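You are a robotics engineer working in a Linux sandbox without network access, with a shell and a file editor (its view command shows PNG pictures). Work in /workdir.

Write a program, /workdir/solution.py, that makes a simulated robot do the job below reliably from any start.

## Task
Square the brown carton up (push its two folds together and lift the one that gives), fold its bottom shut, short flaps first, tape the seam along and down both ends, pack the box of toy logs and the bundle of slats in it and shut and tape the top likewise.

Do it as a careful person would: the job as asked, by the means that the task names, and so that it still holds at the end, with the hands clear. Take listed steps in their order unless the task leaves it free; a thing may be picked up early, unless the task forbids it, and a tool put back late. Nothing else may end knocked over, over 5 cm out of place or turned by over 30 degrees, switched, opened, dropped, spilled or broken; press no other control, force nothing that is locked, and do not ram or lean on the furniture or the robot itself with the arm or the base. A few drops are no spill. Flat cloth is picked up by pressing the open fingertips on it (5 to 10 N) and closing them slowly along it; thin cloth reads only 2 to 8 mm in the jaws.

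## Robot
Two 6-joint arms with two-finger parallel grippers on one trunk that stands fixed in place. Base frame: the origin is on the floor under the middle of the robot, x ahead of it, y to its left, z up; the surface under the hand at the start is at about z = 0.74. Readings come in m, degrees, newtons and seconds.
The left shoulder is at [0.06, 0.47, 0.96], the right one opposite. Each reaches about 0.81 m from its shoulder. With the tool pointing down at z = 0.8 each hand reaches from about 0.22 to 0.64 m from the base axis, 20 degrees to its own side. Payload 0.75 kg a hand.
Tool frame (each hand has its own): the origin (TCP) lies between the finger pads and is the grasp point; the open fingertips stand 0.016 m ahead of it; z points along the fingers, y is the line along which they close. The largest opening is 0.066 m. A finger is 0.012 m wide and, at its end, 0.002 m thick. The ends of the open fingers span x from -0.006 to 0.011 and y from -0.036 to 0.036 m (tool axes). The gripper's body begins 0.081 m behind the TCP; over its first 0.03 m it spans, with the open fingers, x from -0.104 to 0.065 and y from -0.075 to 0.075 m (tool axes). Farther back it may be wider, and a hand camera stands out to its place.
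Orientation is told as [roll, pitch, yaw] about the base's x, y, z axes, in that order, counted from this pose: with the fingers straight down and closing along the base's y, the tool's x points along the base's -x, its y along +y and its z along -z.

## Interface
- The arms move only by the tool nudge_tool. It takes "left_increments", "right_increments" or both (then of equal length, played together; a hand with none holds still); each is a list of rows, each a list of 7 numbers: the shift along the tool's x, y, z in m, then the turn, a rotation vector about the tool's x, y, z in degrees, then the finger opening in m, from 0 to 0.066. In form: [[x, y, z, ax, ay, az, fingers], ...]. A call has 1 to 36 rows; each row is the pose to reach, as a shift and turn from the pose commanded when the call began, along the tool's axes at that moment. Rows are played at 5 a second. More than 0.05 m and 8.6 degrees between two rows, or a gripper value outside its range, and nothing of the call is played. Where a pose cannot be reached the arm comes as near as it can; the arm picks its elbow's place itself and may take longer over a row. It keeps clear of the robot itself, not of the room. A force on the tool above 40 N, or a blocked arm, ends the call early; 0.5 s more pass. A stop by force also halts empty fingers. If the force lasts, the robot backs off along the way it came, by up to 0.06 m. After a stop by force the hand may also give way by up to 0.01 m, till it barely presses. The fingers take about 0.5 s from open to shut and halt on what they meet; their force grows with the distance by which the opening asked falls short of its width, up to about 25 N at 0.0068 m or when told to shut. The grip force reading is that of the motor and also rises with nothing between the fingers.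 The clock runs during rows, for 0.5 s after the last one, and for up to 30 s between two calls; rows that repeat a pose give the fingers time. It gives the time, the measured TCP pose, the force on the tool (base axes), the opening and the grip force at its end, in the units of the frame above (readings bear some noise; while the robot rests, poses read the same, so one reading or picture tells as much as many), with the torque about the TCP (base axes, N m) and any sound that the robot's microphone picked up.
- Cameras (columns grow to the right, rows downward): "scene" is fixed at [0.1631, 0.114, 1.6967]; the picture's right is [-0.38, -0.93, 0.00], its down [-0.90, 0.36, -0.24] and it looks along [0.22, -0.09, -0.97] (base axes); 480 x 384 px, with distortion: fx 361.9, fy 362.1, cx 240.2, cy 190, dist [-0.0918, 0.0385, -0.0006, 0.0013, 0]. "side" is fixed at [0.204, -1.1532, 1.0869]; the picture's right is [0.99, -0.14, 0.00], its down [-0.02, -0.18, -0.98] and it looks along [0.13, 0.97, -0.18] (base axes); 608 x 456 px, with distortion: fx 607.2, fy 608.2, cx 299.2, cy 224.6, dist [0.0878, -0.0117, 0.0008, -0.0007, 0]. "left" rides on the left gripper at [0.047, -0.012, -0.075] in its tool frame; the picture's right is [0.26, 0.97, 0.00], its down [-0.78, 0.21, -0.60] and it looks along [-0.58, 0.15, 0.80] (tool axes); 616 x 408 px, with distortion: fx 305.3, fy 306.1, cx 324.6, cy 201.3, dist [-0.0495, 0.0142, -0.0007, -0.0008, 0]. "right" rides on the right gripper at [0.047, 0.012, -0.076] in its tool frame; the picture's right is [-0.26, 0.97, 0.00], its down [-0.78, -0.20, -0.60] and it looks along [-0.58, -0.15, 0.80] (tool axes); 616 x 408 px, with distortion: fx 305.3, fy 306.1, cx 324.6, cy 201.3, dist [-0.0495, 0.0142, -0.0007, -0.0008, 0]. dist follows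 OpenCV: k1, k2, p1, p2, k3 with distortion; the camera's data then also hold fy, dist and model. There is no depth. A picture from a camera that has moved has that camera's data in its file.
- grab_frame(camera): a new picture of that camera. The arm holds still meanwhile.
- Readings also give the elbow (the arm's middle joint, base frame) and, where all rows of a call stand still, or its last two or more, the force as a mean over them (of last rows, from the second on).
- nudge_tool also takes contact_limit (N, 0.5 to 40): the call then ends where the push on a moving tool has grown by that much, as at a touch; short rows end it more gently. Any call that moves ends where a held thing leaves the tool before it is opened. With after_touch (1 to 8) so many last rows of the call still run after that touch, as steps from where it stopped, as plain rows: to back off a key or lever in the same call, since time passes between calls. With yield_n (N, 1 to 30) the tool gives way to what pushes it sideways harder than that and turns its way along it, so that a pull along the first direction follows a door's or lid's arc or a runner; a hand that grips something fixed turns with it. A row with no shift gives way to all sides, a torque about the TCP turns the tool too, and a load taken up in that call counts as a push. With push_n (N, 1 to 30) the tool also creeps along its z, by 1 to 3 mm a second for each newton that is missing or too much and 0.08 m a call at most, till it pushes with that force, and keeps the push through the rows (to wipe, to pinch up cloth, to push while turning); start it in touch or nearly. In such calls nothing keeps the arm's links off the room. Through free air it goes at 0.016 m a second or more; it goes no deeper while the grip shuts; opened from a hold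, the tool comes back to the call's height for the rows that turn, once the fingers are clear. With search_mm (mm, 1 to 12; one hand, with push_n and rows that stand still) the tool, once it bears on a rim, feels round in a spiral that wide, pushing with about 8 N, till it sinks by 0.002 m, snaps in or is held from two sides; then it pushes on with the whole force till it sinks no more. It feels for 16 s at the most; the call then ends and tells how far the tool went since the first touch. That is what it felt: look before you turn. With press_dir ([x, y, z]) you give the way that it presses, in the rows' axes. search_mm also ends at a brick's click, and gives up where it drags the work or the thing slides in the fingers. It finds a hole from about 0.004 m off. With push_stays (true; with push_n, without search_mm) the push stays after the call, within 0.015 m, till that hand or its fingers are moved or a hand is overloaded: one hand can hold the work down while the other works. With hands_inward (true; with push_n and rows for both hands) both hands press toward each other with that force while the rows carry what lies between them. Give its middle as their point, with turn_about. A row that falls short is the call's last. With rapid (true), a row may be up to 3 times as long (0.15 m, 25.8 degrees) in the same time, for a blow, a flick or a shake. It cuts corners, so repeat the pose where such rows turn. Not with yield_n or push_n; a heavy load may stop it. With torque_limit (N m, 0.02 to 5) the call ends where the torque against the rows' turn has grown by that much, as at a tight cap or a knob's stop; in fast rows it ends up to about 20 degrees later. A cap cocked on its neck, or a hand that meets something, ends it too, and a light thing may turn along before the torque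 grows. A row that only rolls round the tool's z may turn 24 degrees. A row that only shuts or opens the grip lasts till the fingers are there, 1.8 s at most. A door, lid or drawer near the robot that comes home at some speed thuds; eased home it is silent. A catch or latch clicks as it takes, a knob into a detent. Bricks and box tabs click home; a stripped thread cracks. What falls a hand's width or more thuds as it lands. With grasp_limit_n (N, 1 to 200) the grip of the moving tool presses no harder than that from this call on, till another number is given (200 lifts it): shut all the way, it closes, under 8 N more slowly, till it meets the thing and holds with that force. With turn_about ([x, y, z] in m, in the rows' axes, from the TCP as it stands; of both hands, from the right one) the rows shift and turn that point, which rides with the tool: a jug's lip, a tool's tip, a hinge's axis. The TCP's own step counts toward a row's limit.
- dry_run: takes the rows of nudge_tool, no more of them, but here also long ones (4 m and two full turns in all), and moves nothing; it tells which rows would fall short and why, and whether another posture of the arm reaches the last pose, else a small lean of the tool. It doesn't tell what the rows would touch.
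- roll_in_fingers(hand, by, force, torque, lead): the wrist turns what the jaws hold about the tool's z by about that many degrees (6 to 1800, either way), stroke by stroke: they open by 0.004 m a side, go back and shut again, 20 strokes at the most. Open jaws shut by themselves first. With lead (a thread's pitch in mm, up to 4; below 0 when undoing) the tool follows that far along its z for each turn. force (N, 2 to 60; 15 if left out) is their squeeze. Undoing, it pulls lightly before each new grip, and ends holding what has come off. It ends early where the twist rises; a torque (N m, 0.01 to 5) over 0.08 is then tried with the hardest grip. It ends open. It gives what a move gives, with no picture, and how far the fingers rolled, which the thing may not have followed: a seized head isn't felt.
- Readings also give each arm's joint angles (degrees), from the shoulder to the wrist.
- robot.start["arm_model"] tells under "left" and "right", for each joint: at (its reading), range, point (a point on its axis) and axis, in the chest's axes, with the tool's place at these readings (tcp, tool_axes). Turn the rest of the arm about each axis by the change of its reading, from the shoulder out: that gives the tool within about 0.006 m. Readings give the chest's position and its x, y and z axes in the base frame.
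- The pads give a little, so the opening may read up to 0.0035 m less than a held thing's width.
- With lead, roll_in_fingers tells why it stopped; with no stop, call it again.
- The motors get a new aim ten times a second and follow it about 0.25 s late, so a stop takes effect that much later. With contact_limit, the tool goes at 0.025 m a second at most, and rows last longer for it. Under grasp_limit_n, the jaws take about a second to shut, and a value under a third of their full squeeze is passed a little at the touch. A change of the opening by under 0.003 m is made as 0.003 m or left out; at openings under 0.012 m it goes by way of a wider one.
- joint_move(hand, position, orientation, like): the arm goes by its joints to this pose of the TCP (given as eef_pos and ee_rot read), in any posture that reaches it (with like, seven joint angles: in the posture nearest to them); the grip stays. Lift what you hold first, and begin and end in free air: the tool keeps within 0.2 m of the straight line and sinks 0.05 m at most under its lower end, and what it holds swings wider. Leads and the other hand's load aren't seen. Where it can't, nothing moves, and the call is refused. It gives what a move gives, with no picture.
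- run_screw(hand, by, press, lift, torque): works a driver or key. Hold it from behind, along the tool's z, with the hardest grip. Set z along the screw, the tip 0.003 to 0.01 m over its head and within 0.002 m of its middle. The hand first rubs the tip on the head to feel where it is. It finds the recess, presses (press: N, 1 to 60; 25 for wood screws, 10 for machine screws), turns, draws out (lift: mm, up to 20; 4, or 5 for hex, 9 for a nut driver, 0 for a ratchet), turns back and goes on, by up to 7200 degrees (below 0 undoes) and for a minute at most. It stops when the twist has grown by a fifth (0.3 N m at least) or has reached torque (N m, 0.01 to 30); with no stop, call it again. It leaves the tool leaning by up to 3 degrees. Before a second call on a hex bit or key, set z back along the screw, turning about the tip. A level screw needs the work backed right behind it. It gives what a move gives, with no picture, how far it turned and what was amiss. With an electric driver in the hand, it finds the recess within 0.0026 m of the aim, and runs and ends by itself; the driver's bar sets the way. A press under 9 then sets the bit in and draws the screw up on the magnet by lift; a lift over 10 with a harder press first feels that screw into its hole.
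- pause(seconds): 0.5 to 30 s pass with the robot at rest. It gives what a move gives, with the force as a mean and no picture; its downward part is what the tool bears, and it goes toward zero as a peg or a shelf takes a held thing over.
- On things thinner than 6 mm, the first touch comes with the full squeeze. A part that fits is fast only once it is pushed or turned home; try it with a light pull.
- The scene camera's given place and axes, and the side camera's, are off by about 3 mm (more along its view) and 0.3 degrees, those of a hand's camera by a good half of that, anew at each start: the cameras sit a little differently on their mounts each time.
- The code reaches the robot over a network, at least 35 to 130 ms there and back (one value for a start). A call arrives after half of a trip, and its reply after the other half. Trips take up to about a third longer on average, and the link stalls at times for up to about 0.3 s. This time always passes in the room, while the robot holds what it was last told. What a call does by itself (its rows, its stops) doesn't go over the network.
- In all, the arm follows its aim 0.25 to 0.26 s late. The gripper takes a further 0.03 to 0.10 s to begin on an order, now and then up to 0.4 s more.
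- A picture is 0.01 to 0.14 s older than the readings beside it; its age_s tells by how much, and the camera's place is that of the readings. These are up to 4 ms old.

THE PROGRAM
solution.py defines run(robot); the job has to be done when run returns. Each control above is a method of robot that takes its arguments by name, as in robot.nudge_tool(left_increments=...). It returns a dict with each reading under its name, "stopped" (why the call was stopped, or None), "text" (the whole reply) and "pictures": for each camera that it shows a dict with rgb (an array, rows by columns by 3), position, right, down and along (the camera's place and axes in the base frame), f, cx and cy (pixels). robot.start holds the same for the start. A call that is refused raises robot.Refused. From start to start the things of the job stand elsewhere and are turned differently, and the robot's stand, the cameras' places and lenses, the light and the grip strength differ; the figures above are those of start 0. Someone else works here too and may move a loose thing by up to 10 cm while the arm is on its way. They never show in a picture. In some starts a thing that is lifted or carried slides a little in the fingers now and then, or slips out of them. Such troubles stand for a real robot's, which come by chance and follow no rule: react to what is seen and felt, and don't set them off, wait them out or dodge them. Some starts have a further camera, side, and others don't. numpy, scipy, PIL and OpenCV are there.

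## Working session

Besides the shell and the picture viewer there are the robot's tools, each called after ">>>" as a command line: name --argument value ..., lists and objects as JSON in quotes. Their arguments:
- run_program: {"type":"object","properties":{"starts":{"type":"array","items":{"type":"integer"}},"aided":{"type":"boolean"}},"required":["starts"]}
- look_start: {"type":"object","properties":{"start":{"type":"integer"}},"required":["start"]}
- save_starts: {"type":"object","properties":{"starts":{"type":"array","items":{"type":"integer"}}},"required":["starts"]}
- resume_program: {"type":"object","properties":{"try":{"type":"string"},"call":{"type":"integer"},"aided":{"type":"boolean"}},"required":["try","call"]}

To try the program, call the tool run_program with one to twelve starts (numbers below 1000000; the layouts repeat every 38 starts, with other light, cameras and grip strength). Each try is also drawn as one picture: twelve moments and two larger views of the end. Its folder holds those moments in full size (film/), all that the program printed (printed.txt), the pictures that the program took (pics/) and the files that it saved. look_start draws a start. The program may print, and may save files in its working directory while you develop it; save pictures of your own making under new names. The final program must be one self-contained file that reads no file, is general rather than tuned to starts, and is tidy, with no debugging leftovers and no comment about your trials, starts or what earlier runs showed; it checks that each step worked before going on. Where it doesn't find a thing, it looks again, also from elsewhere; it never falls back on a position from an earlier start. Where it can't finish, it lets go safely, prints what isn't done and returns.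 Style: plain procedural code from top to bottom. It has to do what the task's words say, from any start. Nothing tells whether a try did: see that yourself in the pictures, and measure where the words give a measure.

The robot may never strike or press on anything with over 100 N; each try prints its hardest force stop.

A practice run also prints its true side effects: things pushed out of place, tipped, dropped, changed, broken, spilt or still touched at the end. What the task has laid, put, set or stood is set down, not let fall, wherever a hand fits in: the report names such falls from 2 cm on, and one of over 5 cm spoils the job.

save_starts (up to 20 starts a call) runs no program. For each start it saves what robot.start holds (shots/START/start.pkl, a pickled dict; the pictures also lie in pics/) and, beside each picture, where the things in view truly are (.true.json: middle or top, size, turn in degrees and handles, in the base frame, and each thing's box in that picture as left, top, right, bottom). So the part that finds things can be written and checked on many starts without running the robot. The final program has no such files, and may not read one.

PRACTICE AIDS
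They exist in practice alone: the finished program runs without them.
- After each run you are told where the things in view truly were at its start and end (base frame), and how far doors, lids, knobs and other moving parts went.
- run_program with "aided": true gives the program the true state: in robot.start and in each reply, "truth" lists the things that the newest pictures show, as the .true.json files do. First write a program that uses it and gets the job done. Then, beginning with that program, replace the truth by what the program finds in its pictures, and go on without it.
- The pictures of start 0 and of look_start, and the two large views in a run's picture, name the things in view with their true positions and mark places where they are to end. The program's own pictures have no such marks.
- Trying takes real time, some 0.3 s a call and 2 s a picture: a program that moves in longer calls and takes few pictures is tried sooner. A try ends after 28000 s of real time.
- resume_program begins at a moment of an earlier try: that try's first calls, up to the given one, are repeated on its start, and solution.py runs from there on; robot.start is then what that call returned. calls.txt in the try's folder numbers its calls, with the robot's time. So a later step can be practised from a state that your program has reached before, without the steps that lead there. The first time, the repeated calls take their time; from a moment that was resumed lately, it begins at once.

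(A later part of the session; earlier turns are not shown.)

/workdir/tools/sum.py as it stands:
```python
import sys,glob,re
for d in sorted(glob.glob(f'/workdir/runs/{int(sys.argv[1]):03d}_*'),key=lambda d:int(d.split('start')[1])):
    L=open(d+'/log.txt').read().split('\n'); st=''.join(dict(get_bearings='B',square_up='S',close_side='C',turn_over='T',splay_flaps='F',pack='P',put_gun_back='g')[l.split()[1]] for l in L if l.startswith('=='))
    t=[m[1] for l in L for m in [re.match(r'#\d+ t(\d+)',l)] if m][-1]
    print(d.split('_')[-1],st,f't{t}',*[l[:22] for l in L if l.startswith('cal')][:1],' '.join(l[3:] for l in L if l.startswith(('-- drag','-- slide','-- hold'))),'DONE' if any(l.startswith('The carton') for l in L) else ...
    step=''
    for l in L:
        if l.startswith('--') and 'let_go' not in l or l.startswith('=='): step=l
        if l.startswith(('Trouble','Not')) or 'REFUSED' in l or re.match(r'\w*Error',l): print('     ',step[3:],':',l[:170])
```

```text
truly, at the start (base frame, m): brown carton middle [0.453, -0.109, 0.742], turned -101.0 degrees; box of toy logs middle [0.344, 0.132, 0.761], turned 112.0 degrees; brown carton inside top [0.414, -0.101, 0.813], turned -101.0 degrees; bundle of slats middle [0.537, 0.12, 0.755], turned -79.0 degrees; brown carton back bottom flap middle [0.346, -0.231, 0.751], turned to 0.0 degrees (shut 90.0, open 0.0); brown carton back wall middle [0.426, -0.246, 0.751], turned to 178.0 degrees (shut 90.0, open 0.0); brown carton right bottom flap middle [0.344, -0.266, 0.744], turned to -0.0 degrees (shut 90.0, open 0.0); brown carton front bottom flap middle [0.373, -0.093, 0.742], turned to 0.0 degrees (shut 90.0, open 0.0); brown carton right wall middle [0.42, -0.281, 0.744], turned to 2.0 degrees (shut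 90.0, open 0.0); brown carton left bottom flap middle [0.383, -0.059, 0.748], turned to 0.0 degrees (shut 90.0, open 0.0); brown carton left wall middle [0.459, -0.074, 0.748], turned to 2.0 degrees (shut 90.0, open 0.0); brown carton back top flap middle [0.506, -0.261, 0.751], turned to 0.0 degrees (shut 90.0, open 0.0); brown carton right top flap middle [0.496, -0.295, 0.744], turned to -0.0 degrees (shut 90.0, open 0.0); brown carton front top flap middle [0.533, -0.124, 0.742], turned to 0.0 degrees (shut 90.0, open 0.0); brown carton left top flap middle [0.535, -0.089, 0.748], turned to 0.0 degrees (shut 90.0, open 0.0); red tape gun middle [0.506, -0.455, 0.769], turned 3.0 degrees
truly, at the end (base frame, m): brown carton middle [0.401, -0.099, 0.787], turned -47.0 degrees; box of toy logs middle [0.361, -0.16, 0.768], turned 135.0 degrees; brown carton inside top [0.349, -0.148, 0.748], turned -47.0 degrees; bundle of slats middle [0.362, -0.16, 0.804], turned -45.0 degrees; brown carton right top flap middle [0.398, -0.2, 0.829], turned to 89.8 degrees (shut 90.0, open 0.0); red tape gun middle [0.498, -0.427, 0.769], turned 13.0 degrees; brown carton right wall middle [0.423, -0.226, 0.787], turned to 89.7 degrees (shut 90.0, open 0.0); brown carton back top flap middle [0.323, -0.173, 0.833], turned to 89.9 degrees (shut 90.0, open 0.0); brown carton front top flap middle [0.375, -0.123, 0.833], turned to 90.2 degrees (shut 90.0, open 0.0); brown carton back wall middle [0.298, -0.198, 0.787], turned to 90.3 degrees (shut 90.0, open 0.0); brown carton right bottom flap middle [0.398, -0.2, 0.745], turned to 89.7 degrees (shut 90.0, open 0.0)
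truly, parts that move: brown carton back bottom flap turns from 90 (shut) to 0 (open) degrees: 0 at the start, 0 to 90.3 on the way, 90 at the end; brown carton back wall turns from 90 (shut) to 0 (open) degrees: 178 at the start, 45 to 178 on the way, 90.3 at the end; brown carton right bottom flap turns from 90 (shut) to 0 (open) degrees: -0 at the start, -0 to 127.5 on the way, 89.7 at the end; brown carton front bottom flap turns from 90 (shut) to 0 (open) degrees: 0 at the start, 0 to 90.3 on the way, 90 at the end; brown carton right wall turns from 90 (shut) to 0 (open) degrees: 2 at the start, 2 to 135.1 on the way, 89.7 at the end; brown carton left bottom flap turns from 90 (shut) to 0 (open) degrees: 0 at the start, 0 to 125.7 on the way, 89.7 at the end; brown carton left wall turns from 90 (shut) to 0 (open) degrees: 2 at the start, 2 to 135.1 on the way, 89.7 at the end; brown carton back top flap turns from 90 (shut) to 0 (open) degrees: 0 at the start, -40.5 to 90.4 on the way, 89.9 at the end

start 9: the program ran to its end; ended at 429 s after 255 calls; force stops 0; side effects: none; picture: runs/099_start9/film.png
truly, at the start (base frame, m): brown carton middle [0.47, -0.034, 0.742], turned -83.0 degrees; box of toy logs middle [0.404, 0.237, 0.761], turned 0.0 degrees; brown carton inside top [0.431, -0.039, 0.813], turned -83.0 degrees; bundle of slats middle [0.434, 0.17, 0.755], turned 3.0 degrees; brown carton back bottom flap middle [0.406, -0.183, 0.751], turned to 0.0 degrees (shut 90.0, open 0.0); brown carton front bottom flap middle [0.389, -0.044, 0.742], turned to 0.0 degrees (shut 90.0, open 0.0); brown carton right bottom flap middle [0.415, -0.217, 0.744], turned to -0.0 degrees (shut 90.0, open 0.0); brown carton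 left bottom flap middle [0.389, -0.009, 0.748], turned to 0.0 degrees (shut 90.0, open 0.0); brown carton back wall middle [0.487, -0.173, 0.751], turned to 178.0 degrees (shut 90.0, open 0.0); brown carton left wall middle [0.466, 0.001, 0.748], turned to 2.0 degrees (shut 90.0, open 0.0); brown carton back top flap middle [0.568, -0.163, 0.751], turned to 0.0 degrees (shut 90.0, open 0.0); red tape gun middle [0.435, -0.359, 0.769], turned -8.0 degrees; brown carton front top flap middle [0.551, -0.024, 0.742], turned to 0.0 degrees (shut 90.0, open 0.0); brown carton left top flap middle [0.542, 0.01, 0.748], turned to 0.0 degrees (shut 90.0, open 0.0); carton leaflet middle [0.715, -0.038, 0.873], turned -84.0 degrees
truly, at the end (base frame, m): brown carton middle [0.313, -0.195, 0.856], turned -43.0 degrees; box of toy logs middle [0.404, 0.237, 0.761], turned 0.0 degrees; brown carton inside top [0.362, -0.143, 0.896], turned -43.0 degrees; bundle of slats middle [0.434, 0.17, 0.755], turned 3.0 degrees; brown carton right bottom flap middle [0.447, -0.222, 0.934], turned to -0.0 degrees (shut 90.0, open 0.0); brown carton left bottom flap middle [0.29, -0.076, 0.934], turned to 0.0 degrees (shut 90.0, open 0.0); brown carton right wall middle [0.447, -0.222, 0.856], turned to 82.3 degrees (shut 90.0, open 0.0); brown carton left wall middle [0.29, -0.076, 0.856], turned to 82.3 degrees (shut 90.0, open 0.0); brown carton back bottom flap middle [0.424, -0.103, 0.938], turned to 0.1 degrees (shut 90.0, open 0.0); brown carton front bottom flap middle [0.313, -0.195, 0.938], turned to 0.2 degrees (shut 90.0, open 0.0); brown carton back wall middle [0.424, -0.103, 0.856], turned to 97.7 degrees (shut 90.0, open 0.0); brown carton right top flap middle [0.447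, -0.222, 0.779], turned to -0.0 degrees (shut 90.0, open 0.0); brown carton left top flap middle [0.29, -0.076, 0.779], turned to 0.0 degrees (shut 90.0, open 0.0); brown carton back top flap middle [0.424, -0.103, 0.775], turned to 0.3 degrees (shut 90.0, open 0.0); brown carton front top flap middle [0.314, -0.195, 0.775], turned to 0.8 degrees (shut 90.0, open 0.0); red tape gun middle [0.422, -0.422, 0.769], turned -23.0 degrees
truly, parts that move: brown carton back bottom flap turns from 90 (shut) to 0 (open) degrees: 0 at the start, 0 to 0.1 on the way, 0.1 at the end; brown carton front bottom flap turns from 90 (shut) to 0 (open) degrees: 0 at the start, 0 to 0.2 on the way, 0.2 at the end; brown carton right bottom flap turns from 90 (shut) to 0 (open) degrees: -0 at the start, -0 to -0 on the way, -0 at the end; brown carton left bottom flap turns from 90 (shut) to 0 (open) degrees: 0 at the start, 0 to 0 on the way, 0 at the end; brown carton back wall turns from 90 (shut) to 0 (open) degrees: 178 at the start, 45 to 178 on the way, 97.7 at the end; brown carton left wall turns from 90 (shut) to 0 (open) degrees: 2 at the start, 2 to 135.1 on the way, 82.3 at the end; brown carton back top flap turns from 90 (shut) to 0 (open) degrees: 0 at the start, 0 to 0.3 on the way, 0.3 at the end; brown carton front top flap turns from 90 (shut) to 0 (open) degrees: 0 at the start, 0 to 0.8 on the way, 0.8 at the end

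start 13: the program ran to its end; ended at 607 s after 365 calls; force stops 0; side effects: none; picture: runs/099_start13/film.png
truly, at the start (base frame, m): brown carton middle [0.422, -0.073, 0.742], turned -79.0 degrees; box of toy logs middle [0.394, 0.123, 0.761], turned -18.0 degrees; brown carton inside top [0.383, -0.081, 0.813], turned -79.0 degrees; bundle of slats middle [0.588, 0.141, 0.755], turned -156.0 degrees; brown carton front bottom flap middle [0.342, -0.089, 0.742], turned to 0.0 degrees (shut 90.0, open 0.0); brown carton left bottom flap middle [0.339, -0.054, 0.748], turned to 0.0 degrees (shut 90.0, open 0.0); brown carton back bottom flap middle [0.369, -0.226, 0.751], turned to 0.0 degrees (shut 90.0, open 0.0); brown carton left wall middle [0.415, -0.039, 0.748], turned to 2.0 degrees (shut 90.0, open 0.0); brown carton back wall middle [0.449, -0.211, 0.751], turned to 178.0 degrees (shut 90.0, open 0.0); brown carton right bottom flap middle [0.38, -0.26, 0.744], turned to -0.0 degrees (shut 90.0, open 0.0); brown carton left top flap middle [0.491, -0.024, 0.748], turned to 0.0 degrees (shut 90.0, open 0.0); brown carton right wall middle [0.456, -0.245, 0.744], turned to 2.0 degrees (shut 90.0, open 0.0); brown carton front top flap middle [0.502, -0.058, 0.742], turned to 0.0 degrees (shut 90.0, open 0.0); brown carton back top flap middle [0.529, -0.195, 0.751], turned to 0.0 degrees (shut 90.0, open 0.0); brown carton right top flap middle [0.532, -0.23, 0.744], turned to -0.0 degrees (shut 90.0, open 0.0); red tape gun middle [0.521, -0.423, 0.769], turned -2.0 degrees
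truly, at the end (base frame, m): brown carton middle [0.301, -0.197, 0.856], turned -45.0 degrees; box of toy logs middle [0.394, 0.133, 0.761], turned -12.0 degrees; brown carton inside top [0.352, -0.146, 0.896], turned -45.0 degrees; bundle of slats middle [0.588, 0.141, 0.755], turned -156.0 degrees; brown carton back bottom flap middle [0.383, -0.115, 0.924], turned to 52.4 degrees (shut 90.0, open 0.0); brown carton front bottom flap middle [0.321, -0.177, 0.924], turned to 52.5 degrees (shut 90.0, open 0.0); brown carton left bottom flap middle [0.301, -0.096, 0.9], turned to 87.1 degrees (shut 90.0, open 0.0); brown carton left wall middle [0.276, -0.071, 0.856], turned to 89.7 degrees (shut 90.0, open 0.0); brown carton right bottom flap middle [0.402, -0.196, 0.9], turned to 87.1 degrees (shut 90.0, open 0.0); brown carton back wall middle [0.402, -0.095, 0.856], turned to 90.3 degrees (shut 90.0, open 0.0); brown carton right wall middle [0.428, -0.221, 0.856], turned to 89.7 degrees (shut 90.0, open 0.0); brown carton left top flap middle [0.276, -0.071, 0.779], turned to -0.0 degrees (shut 90.0, open 0.0); brown carton back top flap middle [0.402, -0.095, 0.775], turned to 0.2 degrees (shut 90.0, open 0.0); brown carton front top flap middle [0.302, -0.197, 0.775], turned to 1.3 degrees (shut 90.0, open 0.0); brown carton right top flap middle [0.428, -0.221, 0.779], turned to 0.0 degrees (shut 90.0, open 0.0); red tape gun middle [0.291, 0.095, 0.769], turned -106.0 degrees
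truly, parts that move: brown carton front bottom flap turns from 90 (shut) to 0 (open) degrees: 0 at the start, 0 to 90.4 on the way, 52.5 at the end; brown carton left bottom flap turns from 90 (shut) to 0 (open) degrees: 0 at the start, 0 to 125.4 on the way, 87.1 at the end; brown carton back bottom flap turns from 90 (shut) to 0 (open) degrees: 0 at the start, 0 to 90.3 on the way, 52.4 at the end; brown carton left wall turns from 90 (shut) to 0 (open) degrees: 2 at the start, 2 to 135.1 on the way, 89.7 at the end; brown carton back wall turns from 90 (shut) to 0 (open) degrees: 178 at the start, 45 to 178 on the way, 90.3 at the end; brown carton right bottom flap turns from 90 (shut) to 0 (open) degrees: -0 at the start, -0 to 115.9 on the way, 87.1 at the end; brown carton left top flap turns from 90 (shut) to 0 (open) degrees: 0 at the start, 0 to 0 on the way, -0 at the end; brown carton right wall turns from 90 (shut) to 0 (open) degrees: 2 at the start, 2 to 135.1 on the way, 89.7 at the end

start 14: the program ran to its end; ended at 869 s after 471 calls; force stops 0; side effects: none; picture: runs/099_start14/film.png
truly, at the start (base frame, m): box of toy logs middle [0.338, 0.101, 0.761], turned 156.0 degrees; brown carton inside top [0.397, -0.06, 0.813], turned -90.0 degrees; bundle of slats middle [0.568, 0.156, 0.755], turned 167.0 degrees; packing scale tare button middle [0.285, 0.741, 0.899], slid to -0.0 (shut 0.0, open 0.002); packing scale middle [0.23, 0.827, 0.889], turned 0.0 degrees; brown carton back bottom flap middle [0.356, -0.2, 0.751], turned to 0.0 degrees (shut 90.0, open 0.0); brown carton back wall middle [0.437, -0.2, 0.751], turned to 178.0 degrees (shut 90.0, open 0.0); brown carton right bottom flap middle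 [0.36, -0.235, 0.744], turned to -0.0 degrees (shut 90.0, open 0.0); brown carton right wall middle [0.437, -0.235, 0.744], turned to 2.0 degrees (shut 90.0, open 0.0); brown carton back top flap middle [0.518, -0.2, 0.751], turned to 0.0 degrees (shut 90.0, open 0.0); brown carton front bottom flap middle [0.356, -0.06, 0.742], turned to 0.0 degrees (shut 90.0, open 0.0); brown carton left bottom flap middle [0.36, -0.025, 0.748], turned to 0.0 degrees (shut 90.0, open 0.0); brown carton left wall middle [0.437, -0.025, 0.748], turned to 2.0 degrees (shut 90.0, open 0.0); brown carton front top flap middle [0.518, -0.06, 0.742], turned to 0.0 degrees (shut 90.0, open 0.0); red tape gun middle [0.456, -0.414, 0.769], turned 0.0 degrees; brown carton left top flap middle [0.514, -0.025, 0.748], turned to 0.0 degrees (shut 90.0, open 0.0)
truly, at the end (base frame, m): brown carton middle [0.405, -0.095, 0.787], turned -42.0 degrees; box of toy logs middle [0.364, -0.157, 0.768], turned 138.0 degrees; brown carton inside top [0.357, -0.148, 0.748], turned -42.0 degrees; bundle of slats middle [0.366, -0.156, 0.804], turned 138.0 degrees; brown carton right top flap middle [0.408, -0.192, 0.829], turned to 89.9 degrees (shut 90.0, open 0.0); red tape gun middle [0.448, -0.427, 0.769], turned -1.0 degrees; brown carton right wall middle [0.433, -0.218, 0.787], turned to 92.6 degrees (shut 90.0, open 0.0); brown carton back top flap middle [0.328, -0.17, 0.833], turned to 90.0 degrees (shut 90.0, open 0.0); brown carton front top flap middle [0.381, -0.121, 0.833], turned to 90.2 degrees (shut 90.0, open 0.0); brown carton back wall middle [0.304, -0.196, 0.787], turned to 87.4 degrees (shut 90.0, open 0.0)
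truly, parts that move: packing scale tare button slides from 0 (shut) to 2 (open) mm: -0 at the start, -0 to -0 on the way, -0 at the end; brown carton back bottom flap turns from 90 (shut) to 0 (open) degrees: 0 at the start, 0 to 90.3 on the way, 90 at the end; brown carton back wall turns from 90 (shut) to 0 (open) degrees: 178 at the start, 45 to 178 on the way, 87.4 at the end; brown carton right bottom flap turns from 90 (shut) to 0 (open) degrees: -0 at the start, -0.1 to 117.7 on the way, 89.7 at the end; brown carton right wall turns from 90 (shut) to 0 (open) degrees: 2 at the start, 2 to 135.1 on the way, 92.6 at the end; brown carton back top flap turns from 90 (shut) to 0 (open) degrees: 0 at the start, -40.7 to 90.4 on the way, 90 at the end; brown carton front bottom flap turns from 90 (shut) to 0 (open) degrees: 0 at the start, 0 to 90.4 on the way, 90 at the end; brown carton left bottom flap turns from 90 (shut) to 0 (open) degrees: 0 at the start, 0 to 125.6 on the way, 89.7 at the end

start 16: the program ran to its end; ended at 871 s after 456 calls; force stops 0; side effects: none; picture: runs/099_start16/film.png
truly, at the start (base frame, m): brown carton middle [0.379, -0.05, 0.742], turned -91.0 degrees; box of toy logs middle [0.38, 0.14, 0.761], turned 64.0 degrees; brown carton inside top [0.339, -0.049, 0.813], turned -91.0 degrees; bundle of slats middle [0.563, 0.175, 0.755], turned -4.0 degrees; brown carton back wall middle [0.375, -0.19, 0.751], turned to 178.0 degrees (shut 90.0, open 0.0); brown carton back top flap middle [0.457, -0.192, 0.751], turned to 0.0 degrees (shut 90.0, open 0.0); brown carton back bottom flap middle [0.294, -0.188, 0.751], turned to 0.0 degrees (shut 90.0, open 0.0); brown carton front top flap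 middle [0.46, -0.052, 0.742], turned to 0.0 degrees (shut 90.0, open 0.0); brown carton left wall middle [0.379, -0.015, 0.748], turned to 2.0 degrees (shut 90.0, open 0.0); brown carton left top flap middle [0.457, -0.017, 0.748], turned to 0.0 degrees (shut 90.0, open 0.0); brown carton front bottom flap middle [0.297, -0.048, 0.742], turned to 0.0 degrees (shut 90.0, open 0.0); brown carton left bottom flap middle [0.302, -0.013, 0.748], turned to 0.0 degrees (shut 90.0, open 0.0); carton leaflet middle [0.668, -0.151, 0.873], turned -91.0 degrees; red tape gun middle [0.46, -0.455, 0.769], turned 2.0 degrees
truly, at the end (base frame, m): brown carton middle [0.403, -0.098, 0.787], turned -43.0 degrees; box of toy logs middle [0.362, -0.16, 0.768], turned 137.0 degrees; brown carton inside top [0.354, -0.15, 0.748], turned -43.0 degrees; bundle of slats middle [0.363, -0.16, 0.804], turned -42.0 degrees; brown carton right top flap middle [0.405, -0.196, 0.829], turned to 89.9 degrees (shut 90.0, open 0.0); red tape gun middle [0.446, -0.443, 0.769], turned 8.0 degrees; brown carton right wall middle [0.43, -0.221, 0.787], turned to 92.3 degrees (shut 90.0, open 0.0); brown carton back top flap middle [0.325, -0.173, 0.833], turned to 89.9 degrees (shut 90.0, open 0.0); brown carton front top flap middle [0.379, -0.124, 0.833], turned to 90.2 degrees (shut 90.0, open 0.0); brown carton back wall middle [0.301, -0.199, 0.787], turned to 87.7 degrees (shut 90.0, open 0.0)
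truly, parts that move: brown carton back wall turns from 90 (shut) to 0 (open) degrees: 178 at the start, 45 to 178 on the way, 87.7 at the end; brown carton back top flap turns from 90 (shut) to 0 (open) degrees: 0 at the start, -39.9 to 90.4 on the way, 89.9 at the end; brown carton back bottom flap turns from 90 (shut) to 0 (open) degrees: 0 at the start, 0 to 90.3 on the way, 90 at the end; brown carton front top flap turns from 90 (shut) to 0 (open) degrees: 0 at the start, -37.6 to 90.3 on the way, 90.2 at the end; brown carton left wall turns from 90 (shut) to 0 (open) degrees: 2 at the start, 2 to 135.1 on the way, 92.3 at the end; brown carton left top flap turns from 90 (shut) to 0 (open) degrees: 0 at the start, 0 to 96.9 on the way, 89.9 at the end; brown carton front bottom flap turns from 90 (shut) to 0 (open) degrees: 0 at the start, 0 to 90.4 on the way, 90 at the end; brown carton left bottom flap turns from 90 (shut) to 0 (open) degrees: 0 at the start, 0 to 125.5 on the way, 89.7 at the end

start 17: the program ran to its end; ended at 862 s after 424 calls; force stops 0; side effects: none; picture: runs/099_start17/film.png
truly, at the start (base frame, m): brown carton middle [0.366, -0.071, 0.742], turned -60.0 degrees; box of toy logs middle [0.345, 0.134, 0.761], turned 147.0 degrees; brown carton inside top [0.331, -0.091, 0.813], turned -60.0 degrees; bundle of slats middle [0.504, 0.153, 0.755], turned 151.0 degrees; brown carton front bottom flap middle [0.295, -0.111, 0.742], turned to 0.0 degrees (shut 90.0, open 0.0); brown carton left bottom flap middle [0.281, -0.079, 0.748], turned to 0.0 degrees (shut 90.0, open 0.0); brown carton left top flap middle [0.415, -0.002, 0.748], turned to 0.0 degrees (shut 90.0, open 0.0); brown carton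 back bottom flap middle [0.365, -0.233, 0.751], turned to 0.0 degrees (shut 90.0, open 0.0); brown carton left wall middle [0.348, -0.04, 0.748], turned to 2.0 degrees (shut 90.0, open 0.0); brown carton back wall middle [0.435, -0.192, 0.751], turned to 178.0 degrees (shut 90.0, open 0.0); brown carton right bottom flap middle [0.386, -0.261, 0.744], turned to -0.0 degrees (shut 90.0, open 0.0); brown carton front top flap middle [0.436, -0.03, 0.742], turned to 0.0 degrees (shut 90.0, open 0.0); brown carton right wall middle [0.453, -0.223, 0.744], turned to 2.0 degrees (shut 90.0, open 0.0); brown carton back top flap middle [0.506, -0.151, 0.751], turned to 0.0 degrees (shut 90.0, open 0.0); brown carton right top flap middle [0.52, -0.184, 0.744], turned to -0.0 degrees (shut 90.0, open 0.0); red tape gun middle [0.463, -0.435, 0.769], turned 10.0 degrees
truly, at the end (base frame, m): brown carton middle [0.402, -0.098, 0.787], turned -43.0 degrees; box of toy logs middle [0.361, -0.16, 0.768], turned 137.0 degrees; brown carton inside top [0.353, -0.151, 0.748], turned -43.0 degrees; bundle of slats middle [0.364, -0.162, 0.804], turned 137.0 degrees; brown carton right top flap middle [0.404, -0.196, 0.829], turned to 89.9 degrees (shut 90.0, open 0.0); red tape gun middle [0.464, -0.43, 0.769], turned 12.0 degrees; brown carton right wall middle [0.429, -0.221, 0.787], turned to 92.6 degrees (shut 90.0, open 0.0); brown carton back top flap middle [0.324, -0.173, 0.833], turned to 90.0 degrees (shut 90.0, open 0.0); brown carton front top flap middle [0.378, -0.124, 0.833], turned to 90.2 degrees (shut 90.0, open 0.0); brown carton back wall middle [0.3, -0.199, 0.787], turned to 87.4 degrees (shut 90.0, open 0.0)
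truly, parts that move: brown carton front bottom flap turns from 90 (shut) to 0 (open) degrees: 0 at the start, 0 to 90.4 on the way, 90 at the end; brown carton left bottom flap turns from 90 (shut) to 0 (open) degrees: 0 at the start, 0 to 120.1 on the way, 89.7 at the end; brown carton left top flap turns from 90 (shut) to 0 (open) degrees: 0 at the start, 0 to 96.8 on the way, 89.9 at the end; brown carton back bottom flap turns from 90 (shut) to 0 (open) degrees: 0 at the start, 0 to 90.3 on the way, 90 at the end; brown carton left wall turns from 90 (shut) to 0 (open) degrees: 2 at the start, 2 to 135.1 on the way, 92.6 at the end; brown carton back wall turns from 90 (shut) to 0 (open) degrees: 178 at the start, 45 to 178 on the way, 87.4 at the end; brown carton right bottom flap turns from 90 (shut) to 0 (open) degrees: -0 at the start, -0 to 116.6 on the way, 89.7 at the end; brown carton front top flap turns from 90 (shut) to 0 (open) degrees: 0 at the start, -36.3 to 90.3 on the way, 90.2 at the end

start 19: the program ran to its end; ended at 457 s after 290 calls; force stops 0; side effects: none; picture: runs/099_start19/film.png
truly, at the start (base frame, m): brown carton middle [0.445, -0.086, 0.742], turned -76.0 degrees; box of toy logs middle [0.338, 0.125, 0.761], turned 75.0 degrees; brown carton inside top [0.407, -0.095, 0.813], turned -76.0 degrees; bundle of slats middle [0.486, 0.12, 0.755], turned -25.0 degrees; brown carton back bottom flap middle [0.4, -0.241, 0.751], turned to 0.0 degrees (shut 90.0, open 0.0); brown carton front bottom flap middle [0.366, -0.105, 0.742], turned to 0.0 degrees (shut 90.0, open 0.0); brown carton back wall middle [0.479, -0.222, 0.751], turned to 178.0 degrees (shut 90.0, open 0.0); brown carton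 left bottom flap middle [0.362, -0.07, 0.748], turned to 0.0 degrees (shut 90.0, open 0.0); brown carton right bottom flap middle [0.412, -0.274, 0.744], turned to -0.0 degrees (shut 90.0, open 0.0); brown carton left wall middle [0.437, -0.052, 0.748], turned to 2.0 degrees (shut 90.0, open 0.0); brown carton back top flap middle [0.558, -0.202, 0.751], turned to 0.0 degrees (shut 90.0, open 0.0); brown carton front top flap middle [0.524, -0.067, 0.742], turned to 0.0 degrees (shut 90.0, open 0.0); brown carton left top flap middle [0.512, -0.033, 0.748], turned to 0.0 degrees (shut 90.0, open 0.0); brown carton right top flap middle [0.562, -0.237, 0.744], turned to -0.0 degrees (shut 90.0, open 0.0); red tape gun middle [0.445, -0.442, 0.769], turned -2.0 degrees; carton leaflet middle [0.748, -0.158, 0.873], turned -90.0 degrees
truly, at the end (base frame, m): brown carton middle [0.451, -0.145, 0.742], turned -75.0 degrees; box of toy logs middle [0.338, 0.125, 0.761], turned 75.0 degrees; brown carton inside top [0.413, -0.156, 0.813], turned -75.0 degrees; bundle of slats middle [0.486, 0.12, 0.755], turned -25.0 degrees; red tape gun middle [0.45, -0.487, 0.769], turned -17.0 degrees; brown carton back wall middle [0.488, -0.28, 0.751], turned to 178.0 degrees (shut 90.0, open 0.0); brown carton right top flap middle [0.572, -0.293, 0.744], turned to -0.0 degrees (shut 90.0, open 0.0); brown carton right bottom flap middle [0.423, -0.335, 0.744], turned to -0.0 degrees (shut 90.0, open 0.0); brown carton back top flap middle [0.567, -0.259, 0.751], turned to 0.0 degrees (shut 90.0, open 0.0); brown carton back bottom flap middle [0.41, -0.302, 0.751], turned to 0.0 degrees (shut 90.0, open 0.0); brown carton left wall middle [0.442, -0.112, 0.748], turned to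 2.0 degrees (shut 90.0, open 0.0); brown carton left bottom flap middle [0.367, -0.132, 0.748], turned to 0.0 degrees (shut 90.0, open 0.0); brown carton left top flap middle [0.516, -0.091, 0.748], turned to 0.0 degrees (shut 90.0, open 0.0); brown carton front bottom flap middle [0.373, -0.167, 0.742], turned to 0.0 degrees (shut 90.0, open 0.0); brown carton front top flap middle [0.529, -0.124, 0.742], turned to 0.0 degrees (shut 90.0, open 0.0); carton leaflet middle [0.748, -0.158, 0.873], turned -90.0 degrees
truly, parts that move: brown carton back bottom flap turns from 90 (shut) to 0 (open) degrees: 0 at the start, 0 to 0 on the way, 0 at the end; brown carton front bottom flap turns from 90 (shut) to 0 (open) degrees: 0 at the start, 0 to 0 on the way, 0 at the end; brown carton back wall turns from 90 (shut) to 0 (open) degrees: 178 at the start, 178 to 178 on the way, 178 at the end; brown carton left bottom flap turns from 90 (shut) to 0 (open) degrees: 0 at the start, 0 to 0 on the way, 0 at the end; brown carton right bottom flap turns from 90 (shut) to 0 (open) degrees: -0 at the start, -0 to -0 on the way, -0 at the end; brown carton left wall turns from 90 (shut) to 0 (open) degrees: 2 at the start, 2 to 2 on the way, 2 at the end; brown carton back top flap turns from 90 (shut) to 0 (open) degrees: 0 at the start, 0 to 0 on the way, 0 at the end; brown carton front top flap turns from 90 (shut) to 0 (open) degrees: 0 at the start, 0 to 0 on the way, 0 at the end

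start 20: the program ran to its end; ended at 1424 s after 902 calls; force stops 50, the hardest at 40 N; side effects: none; picture: runs/099_start20/film.png
truly, at the start (base frame, m): brown carton middle [0.474, -0.014, 0.742], turned -107.0 degrees; box of toy logs middle [0.428, 0.179, 0.761], turned 10.0 degrees; brown carton inside top [0.436, -0.002, 0.813], turned -107.0 degrees; bundle of slats middle [0.567, 0.25, 0.755], turned 0.0 degrees; brown carton back bottom flap middle [0.355, -0.124, 0.751], turned to 0.0 degrees (shut 90.0, open 0.0); brown carton right bottom flap middle [0.348, -0.158, 0.744], turned to -0.0 degrees (shut 90.0, open 0.0); brown carton front bottom flap middle [0.396, 0.01, 0.742], turned to 0.0 degrees (shut 90.0, open 0.0); brown carton left bottom flap middle [0.411, 0.042, 0.748], turned to 0.0 degrees (shut 90.0, open 0.0); brown carton back wall middle [0.433, -0.148, 0.751], turned to 178.0 degrees (shut 90.0, open 0.0); brown carton left wall middle [0.485, 0.019, 0.748], turned to 2.0 degrees (shut 90.0, open 0.0); brown carton back top flap middle [0.51, -0.172, 0.751], turned to 0.0 degrees (shut 90.0, open 0.0); brown carton front top flap middle [0.552, -0.038, 0.742], turned to 0.0 degrees (shut 90.0, open 0.0); brown carton left top flap middle [0.559, -0.004, 0.748], turned to 0.0 degrees (shut 90.0, open 0.0)
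truly, at the end (base frame, m): brown carton middle [0.341, -0.213, 0.856], turned -49.0 degrees; box of toy logs middle [0.428, 0.179, 0.761], turned 10.0 degrees; brown carton inside top [0.395, -0.165, 0.896], turned -49.0 degrees; bundle of slats middle [0.567, 0.25, 0.755], turned 0.0 degrees; brown carton left bottom flap middle [0.348, -0.111, 0.898], turned to 89.7 degrees (shut 90.0, open 0.0); brown carton back bottom flap middle [0.421, -0.14, 0.902], turned to 89.9 degrees (shut 90.0, open 0.0); brown carton front bottom flap middle [0.368, -0.189, 0.902], turned to 89.9 degrees (shut 90.0, open 0.0); brown carton left wall middle [0.324, -0.085, 0.856], turned to 90.4 degrees (shut 90.0, open 0.0); brown carton right bottom flap middle [0.442, -0.218, 0.898], turned to 89.7 degrees (shut 90.0, open 0.0); brown carton back wall middle [0.448, -0.117, 0.856], turned to 89.6 degrees (shut 90.0, open 0.0); brown carton right wall middle [0.466, -0.245, 0.856], turned to 90.4 degrees (shut 90.0, open 0.0); brown carton left top flap middle [0.324, -0.085, 0.779], turned to 0.0 degrees (shut 90.0, open 0.0); brown carton back top flap middle [0.448, -0.117, 0.775], turned to -0.1 degrees (shut 90.0, open 0.0); brown carton front top flap middle [0.342, -0.212, 0.775], turned to 1.0 degrees (shut 90.0, open 0.0); red tape gun middle [0.6, -0.413, 0.769], turned 7.0 degrees; brown carton right top flap middle [0.465, -0.245, 0.779], turned to -0.0 degrees (shut 90.0, open 0.0)
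truly, parts that move: brown carton back bottom flap turns from 90 (shut) to 0 (open) degrees: 0 at the start, 0 to 90.3 on the way, 89.9 at the end; brown carton right bottom flap turns from 90 (shut) to 0 (open) degrees: -0 at the start, -0 to 121.5 on the way, 89.7 at the end; brown carton front bottom flap turns from 90 (shut) to 0 (open) degrees: 0 at the start, 0 to 90.4 on the way, 89.9 at the end; brown carton left bottom flap turns from 90 (shut) to 0 (open) degrees: 0 at the start, 0 to 125.7 on the way, 89.7 at the end; brown carton back wall turns from 90 (shut) to 0 (open) degrees: 178 at the start, 45 to 178 on the way, 89.6 at the end; brown carton left wall turns from 90 (shut) to 0 (open) degrees: 2 at the start, 2 to 135.1 on the way, 90.4 at the end; brown carton back top flap turns from 90 (shut) to 0 (open) degrees: 0 at the start, -2.6 to 3.5 on the way, -0.1 at the end; brown carton front top flap turns from 90 (shut) to 0 (open) degrees: 0 at the start, -0.1 to 5.2 on the way, 1 at the end

start 32: the program ran to its end; ended at 529 s after 348 calls; force stops 1, the hardest at 48 N; side effects: order carton right bottom is still touched; picture: runs/099_start32/film.png
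truly, at the start (base frame, m): box of toy logs middle [0.397, 0.136, 0.761], turned 109.0 degrees; brown carton inside top [0.447, -0.077, 0.813], turned -92.0 degrees; bundle of slats middle [0.575, 0.123, 0.755], turned -20.0 degrees; packing scale tare button middle [0.385, 0.741, 0.899], slid to -0.0 (shut 0.0, open 0.002); packing scale middle [0.33, 0.827, 0.889], turned 0.0 degrees; notepad middle [0.1, 0.827, 0.884], turned 2.0 degrees; brown carton back bottom flap middle [0.4, -0.216, 0.751], turned to 0.0 degrees (shut 90.0, open 0.0); brown carton front bottom flap middle [0.405, -0.076, 0.742], turned to 0.0 degrees (shut 90.0, open 0.0); brown carton left bottom flap middle [0.41, -0.041, 0.748], turned to 0.0 degrees (shut 90.0, open 0.0); brown carton right bottom flap middle [0.403, -0.251, 0.744], turned to -0.0 degrees (shut 90.0, open 0.0); brown carton back wall middle [0.482, -0.218, 0.751], turned to 178.0 degrees (shut 90.0, open 0.0); brown carton left wall middle [0.487, -0.043, 0.748], turned to 2.0 degrees (shut 90.0, open 0.0); brown carton right wall middle [0.481, -0.254, 0.744], turned to 2.0 degrees (shut 90.0, open 0.0); brown carton back top flap middle [0.563, -0.221, 0.751], turned to 0.0 degrees (shut 90.0, open 0.0); right finishing bench drawer middle [0.079, 0.814, 0.759], slid to 0.0 (shut 0.0, open 0.385); brown carton front top flap middle [0.568, -0.081, 0.742], turned to 0.0 degrees (shut 90.0, open 0.0)
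truly, at the end (base frame, m): brown carton middle [0.28, -0.321, 1.078], turned -135.0 degrees; box of toy logs middle [0.397, 0.136, 0.761], turned 109.0 degrees; brown carton inside top [0.34, -0.286, 1.12], turned -135.0 degrees; bundle of slats middle [0.575, 0.123, 0.755], turned -20.0 degrees; brown carton right bottom flap middle [0.313, -0.308, 1.183], turned to 85.0 degrees (shut 90.0, open 0.0); brown carton front bottom flap middle [0.289, -0.253, 1.113], turned to 35.5 degrees (shut 90.0, open 0.0); brown carton right wall middle [0.306, -0.363, 1.197], turned to 89.9 degrees (shut 90.0, open 0.0); brown carton back bottom flap middle [0.383, -0.255, 1.153], turned to 35.4 degrees (shut 90.0, open 0.0); brown carton back wall middle [0.412, -0.324, 1.135], turned to 90.1 degrees (shut 90.0, open 0.0); brown carton left bottom flap middle [0.366, -0.254, 1.062], turned to 85.0 degrees (shut 90.0, open 0.0); brown carton right top flap middle [0.316, -0.435, 1.17], turned to 0.0 degrees (shut 90.0, open 0.0); brown carton front top flap middle [0.29, -0.397, 1.049], turned to -0.9 degrees (shut 90.0, open 0.0); brown carton left wall middle [0.386, -0.282, 1.016], turned to 89.9 degrees (shut 90.0, open 0.0); brown carton back top flap middle [0.423, -0.4, 1.106], turned to -1.0 degrees (shut 90.0, open 0.0); brown carton left top flap middle [0.395, -0.355, 0.989], turned to 1.8 degrees (shut 90.0, open 0.0)
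truly, parts that move: packing scale tare button slides from 0 (shut) to 2 (open) mm: -0 at the start, -0 to -0 on the way, -0 at the end; brown carton back bottom flap turns from 90 (shut) to 0 (open) degrees: 0 at the start, 0 to 90.3 on the way, 35.4 at the end; brown carton front bottom flap turns from 90 (shut) to 0 (open) degrees: 0 at the start, 0 to 80.7 on the way, 35.5 at the end; brown carton left bottom flap turns from 90 (shut) to 0 (open) degrees: 0 at the start, 0 to 125.9 on the way, 85 at the end; brown carton right bottom flap turns from 90 (shut) to 0 (open) degrees: -0 at the start, -0 to 129.7 on the way, 85 at the end; brown carton back wall turns from 90 (shut) to 0 (open) degrees: 178 at the start, 45 to 178 on the way, 90.1 at the end; brown carton left wall turns from 90 (shut) to 0 (open) degrees: 2 at the start, 2 to 135 on the way, 89.9 at the end; brown carton right wall turns from 90 (shut) to 0 (open) degrees: 2 at the start, 2 to 135 on the way, 89.9 at the end
```

```bash
cd /workdir; python3 tools/sum.py 099 | uniq -c | cut -c1-150 | awk '!seen[$0]++' | head -70
```

```text
      1 start0 BSSSCCgTTFFPPPPCCCg t722 cal 0.16 36 work [ 362 slide DONE
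      1 start4 BSSSSCCgTTFFPPPPPCCCg t744 cal 0.15 36 work [ 362 drag_flat drag_goods slide DONE
      1 start5 BSSSSCCgTTFFPPPPCCCg t788 cal 0.14 36 work [ 362 slide DONE
      1       open_tube : Trouble: a fingertip has slid off its fold
      1       turn_over : #217 REFUSED joint_move it found no way there; nothing moved
      1 start7 BSSSSCCCCCCgTTFFPPPPCCCg t933 cal 0.15 36 work [ 362 drag_flat slide hold_flaps slide hold_flaps slide DONE
      1       fold_long_flaps : Trouble: stopped in row 5 (right hand): the force on the tool passed its limit at 40 N (the readings are from after th
      1       hold_flaps : Trouble: the long flaps aren't down
      1 start9 BSSSSSSSSSSSS t429 cal 0.15 36 work [ 362 drag_flat FAIL
      4       open_tube : Trouble: a fingertip has ridden over its fold
      1       carry : Not done: squaring the carton up, shutting and taping its bottom, putting the tape gun down, turning the carton over, spreading 
      1 start13 BSSSSSCCCCCCCCCCCC t607 cal 0.15 36 work [ 362 hold_flaps hold_flaps slide hold_flaps hold_flaps slide hold_flaps hold_flaps hold_flap
      1       open_tube : Trouble: a fingertip has ridden over its fold
      1       open_tube : Trouble: the fingertips don't find the table beside the folds
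      1       tape_seam : Trouble: stopped in row 25 (right hand): the held thing left the tool; the commanded pose is now the measured one
      8       take_gun : Trouble: the right hand can't reach the tape gun's place
      1       take_gun : Not done: shutting and taping its bottom, putting the tape gun down, turning the carton over, spreading its top flaps, packin
      1 start14 BSSSSSSSSCCgTTFFPPPPCCCg t869 cal 0.13 36 work [ 362 slide DONE
      1       open_tube : Trouble: the folds of the carton don't give
      2       open_tube : Trouble: the fingertips don't find the table beside the folds
      1 start16 BSSSSSSCCgTTFFPPPPCCCg t870 cal 0.13 36 work [ 362 drag_flat slide DONE
      1 start17 BSSSSSCCgTTFFPPPPCCCg t862 cal 0.14 36 work [ 362 drag_flat slide DONE
      1 start19 BSSSSSSSSSSSS t457 cal 0.16 36 work [ 362  FAIL
      2       open_tube : Trouble: a fingertip has ridden over its fold
      2       open_tube : Trouble: a fingertip has slid off its fold
      1       open_tube : Not done: squaring the carton up, shutting and taping its bottom, putting the tape gun down, turning the carton over, spread
      1 start20 BSSSSSCCCCCCCCCCCC t1424 cal 0.17 36 work [ 386 hold_flaps hold_flaps hold_flaps hold_flaps hold_flaps hold_flaps slide hold_flaps hol
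      1       tape_seam : Trouble: the roller has got stuck
      5       take_gun : Trouble with the tape gun: stopped in row 14 (right hand): the force on the tool passed its limit at 40 N (the readings are f
      1       take_gun : Trouble: the tape gun can't be picked up
      1 start32 BSSSSSSCCCCCCCCCCCC t529 cal 0.16 36 work [ 395 drag_flat slide FAIL
      1       take_gun : Trouble: stopped in row 9 (right hand): the force on the tool passed its limit at 48 N (the readings are from after the stop)
     10       close_side 162 : Trouble: the carton isn't to be seen as it should be
      1       close_side 162 : Not done: shutting and taping its bottom, putting the tape gun down, turning the carton over, spreading its top flaps, 
```

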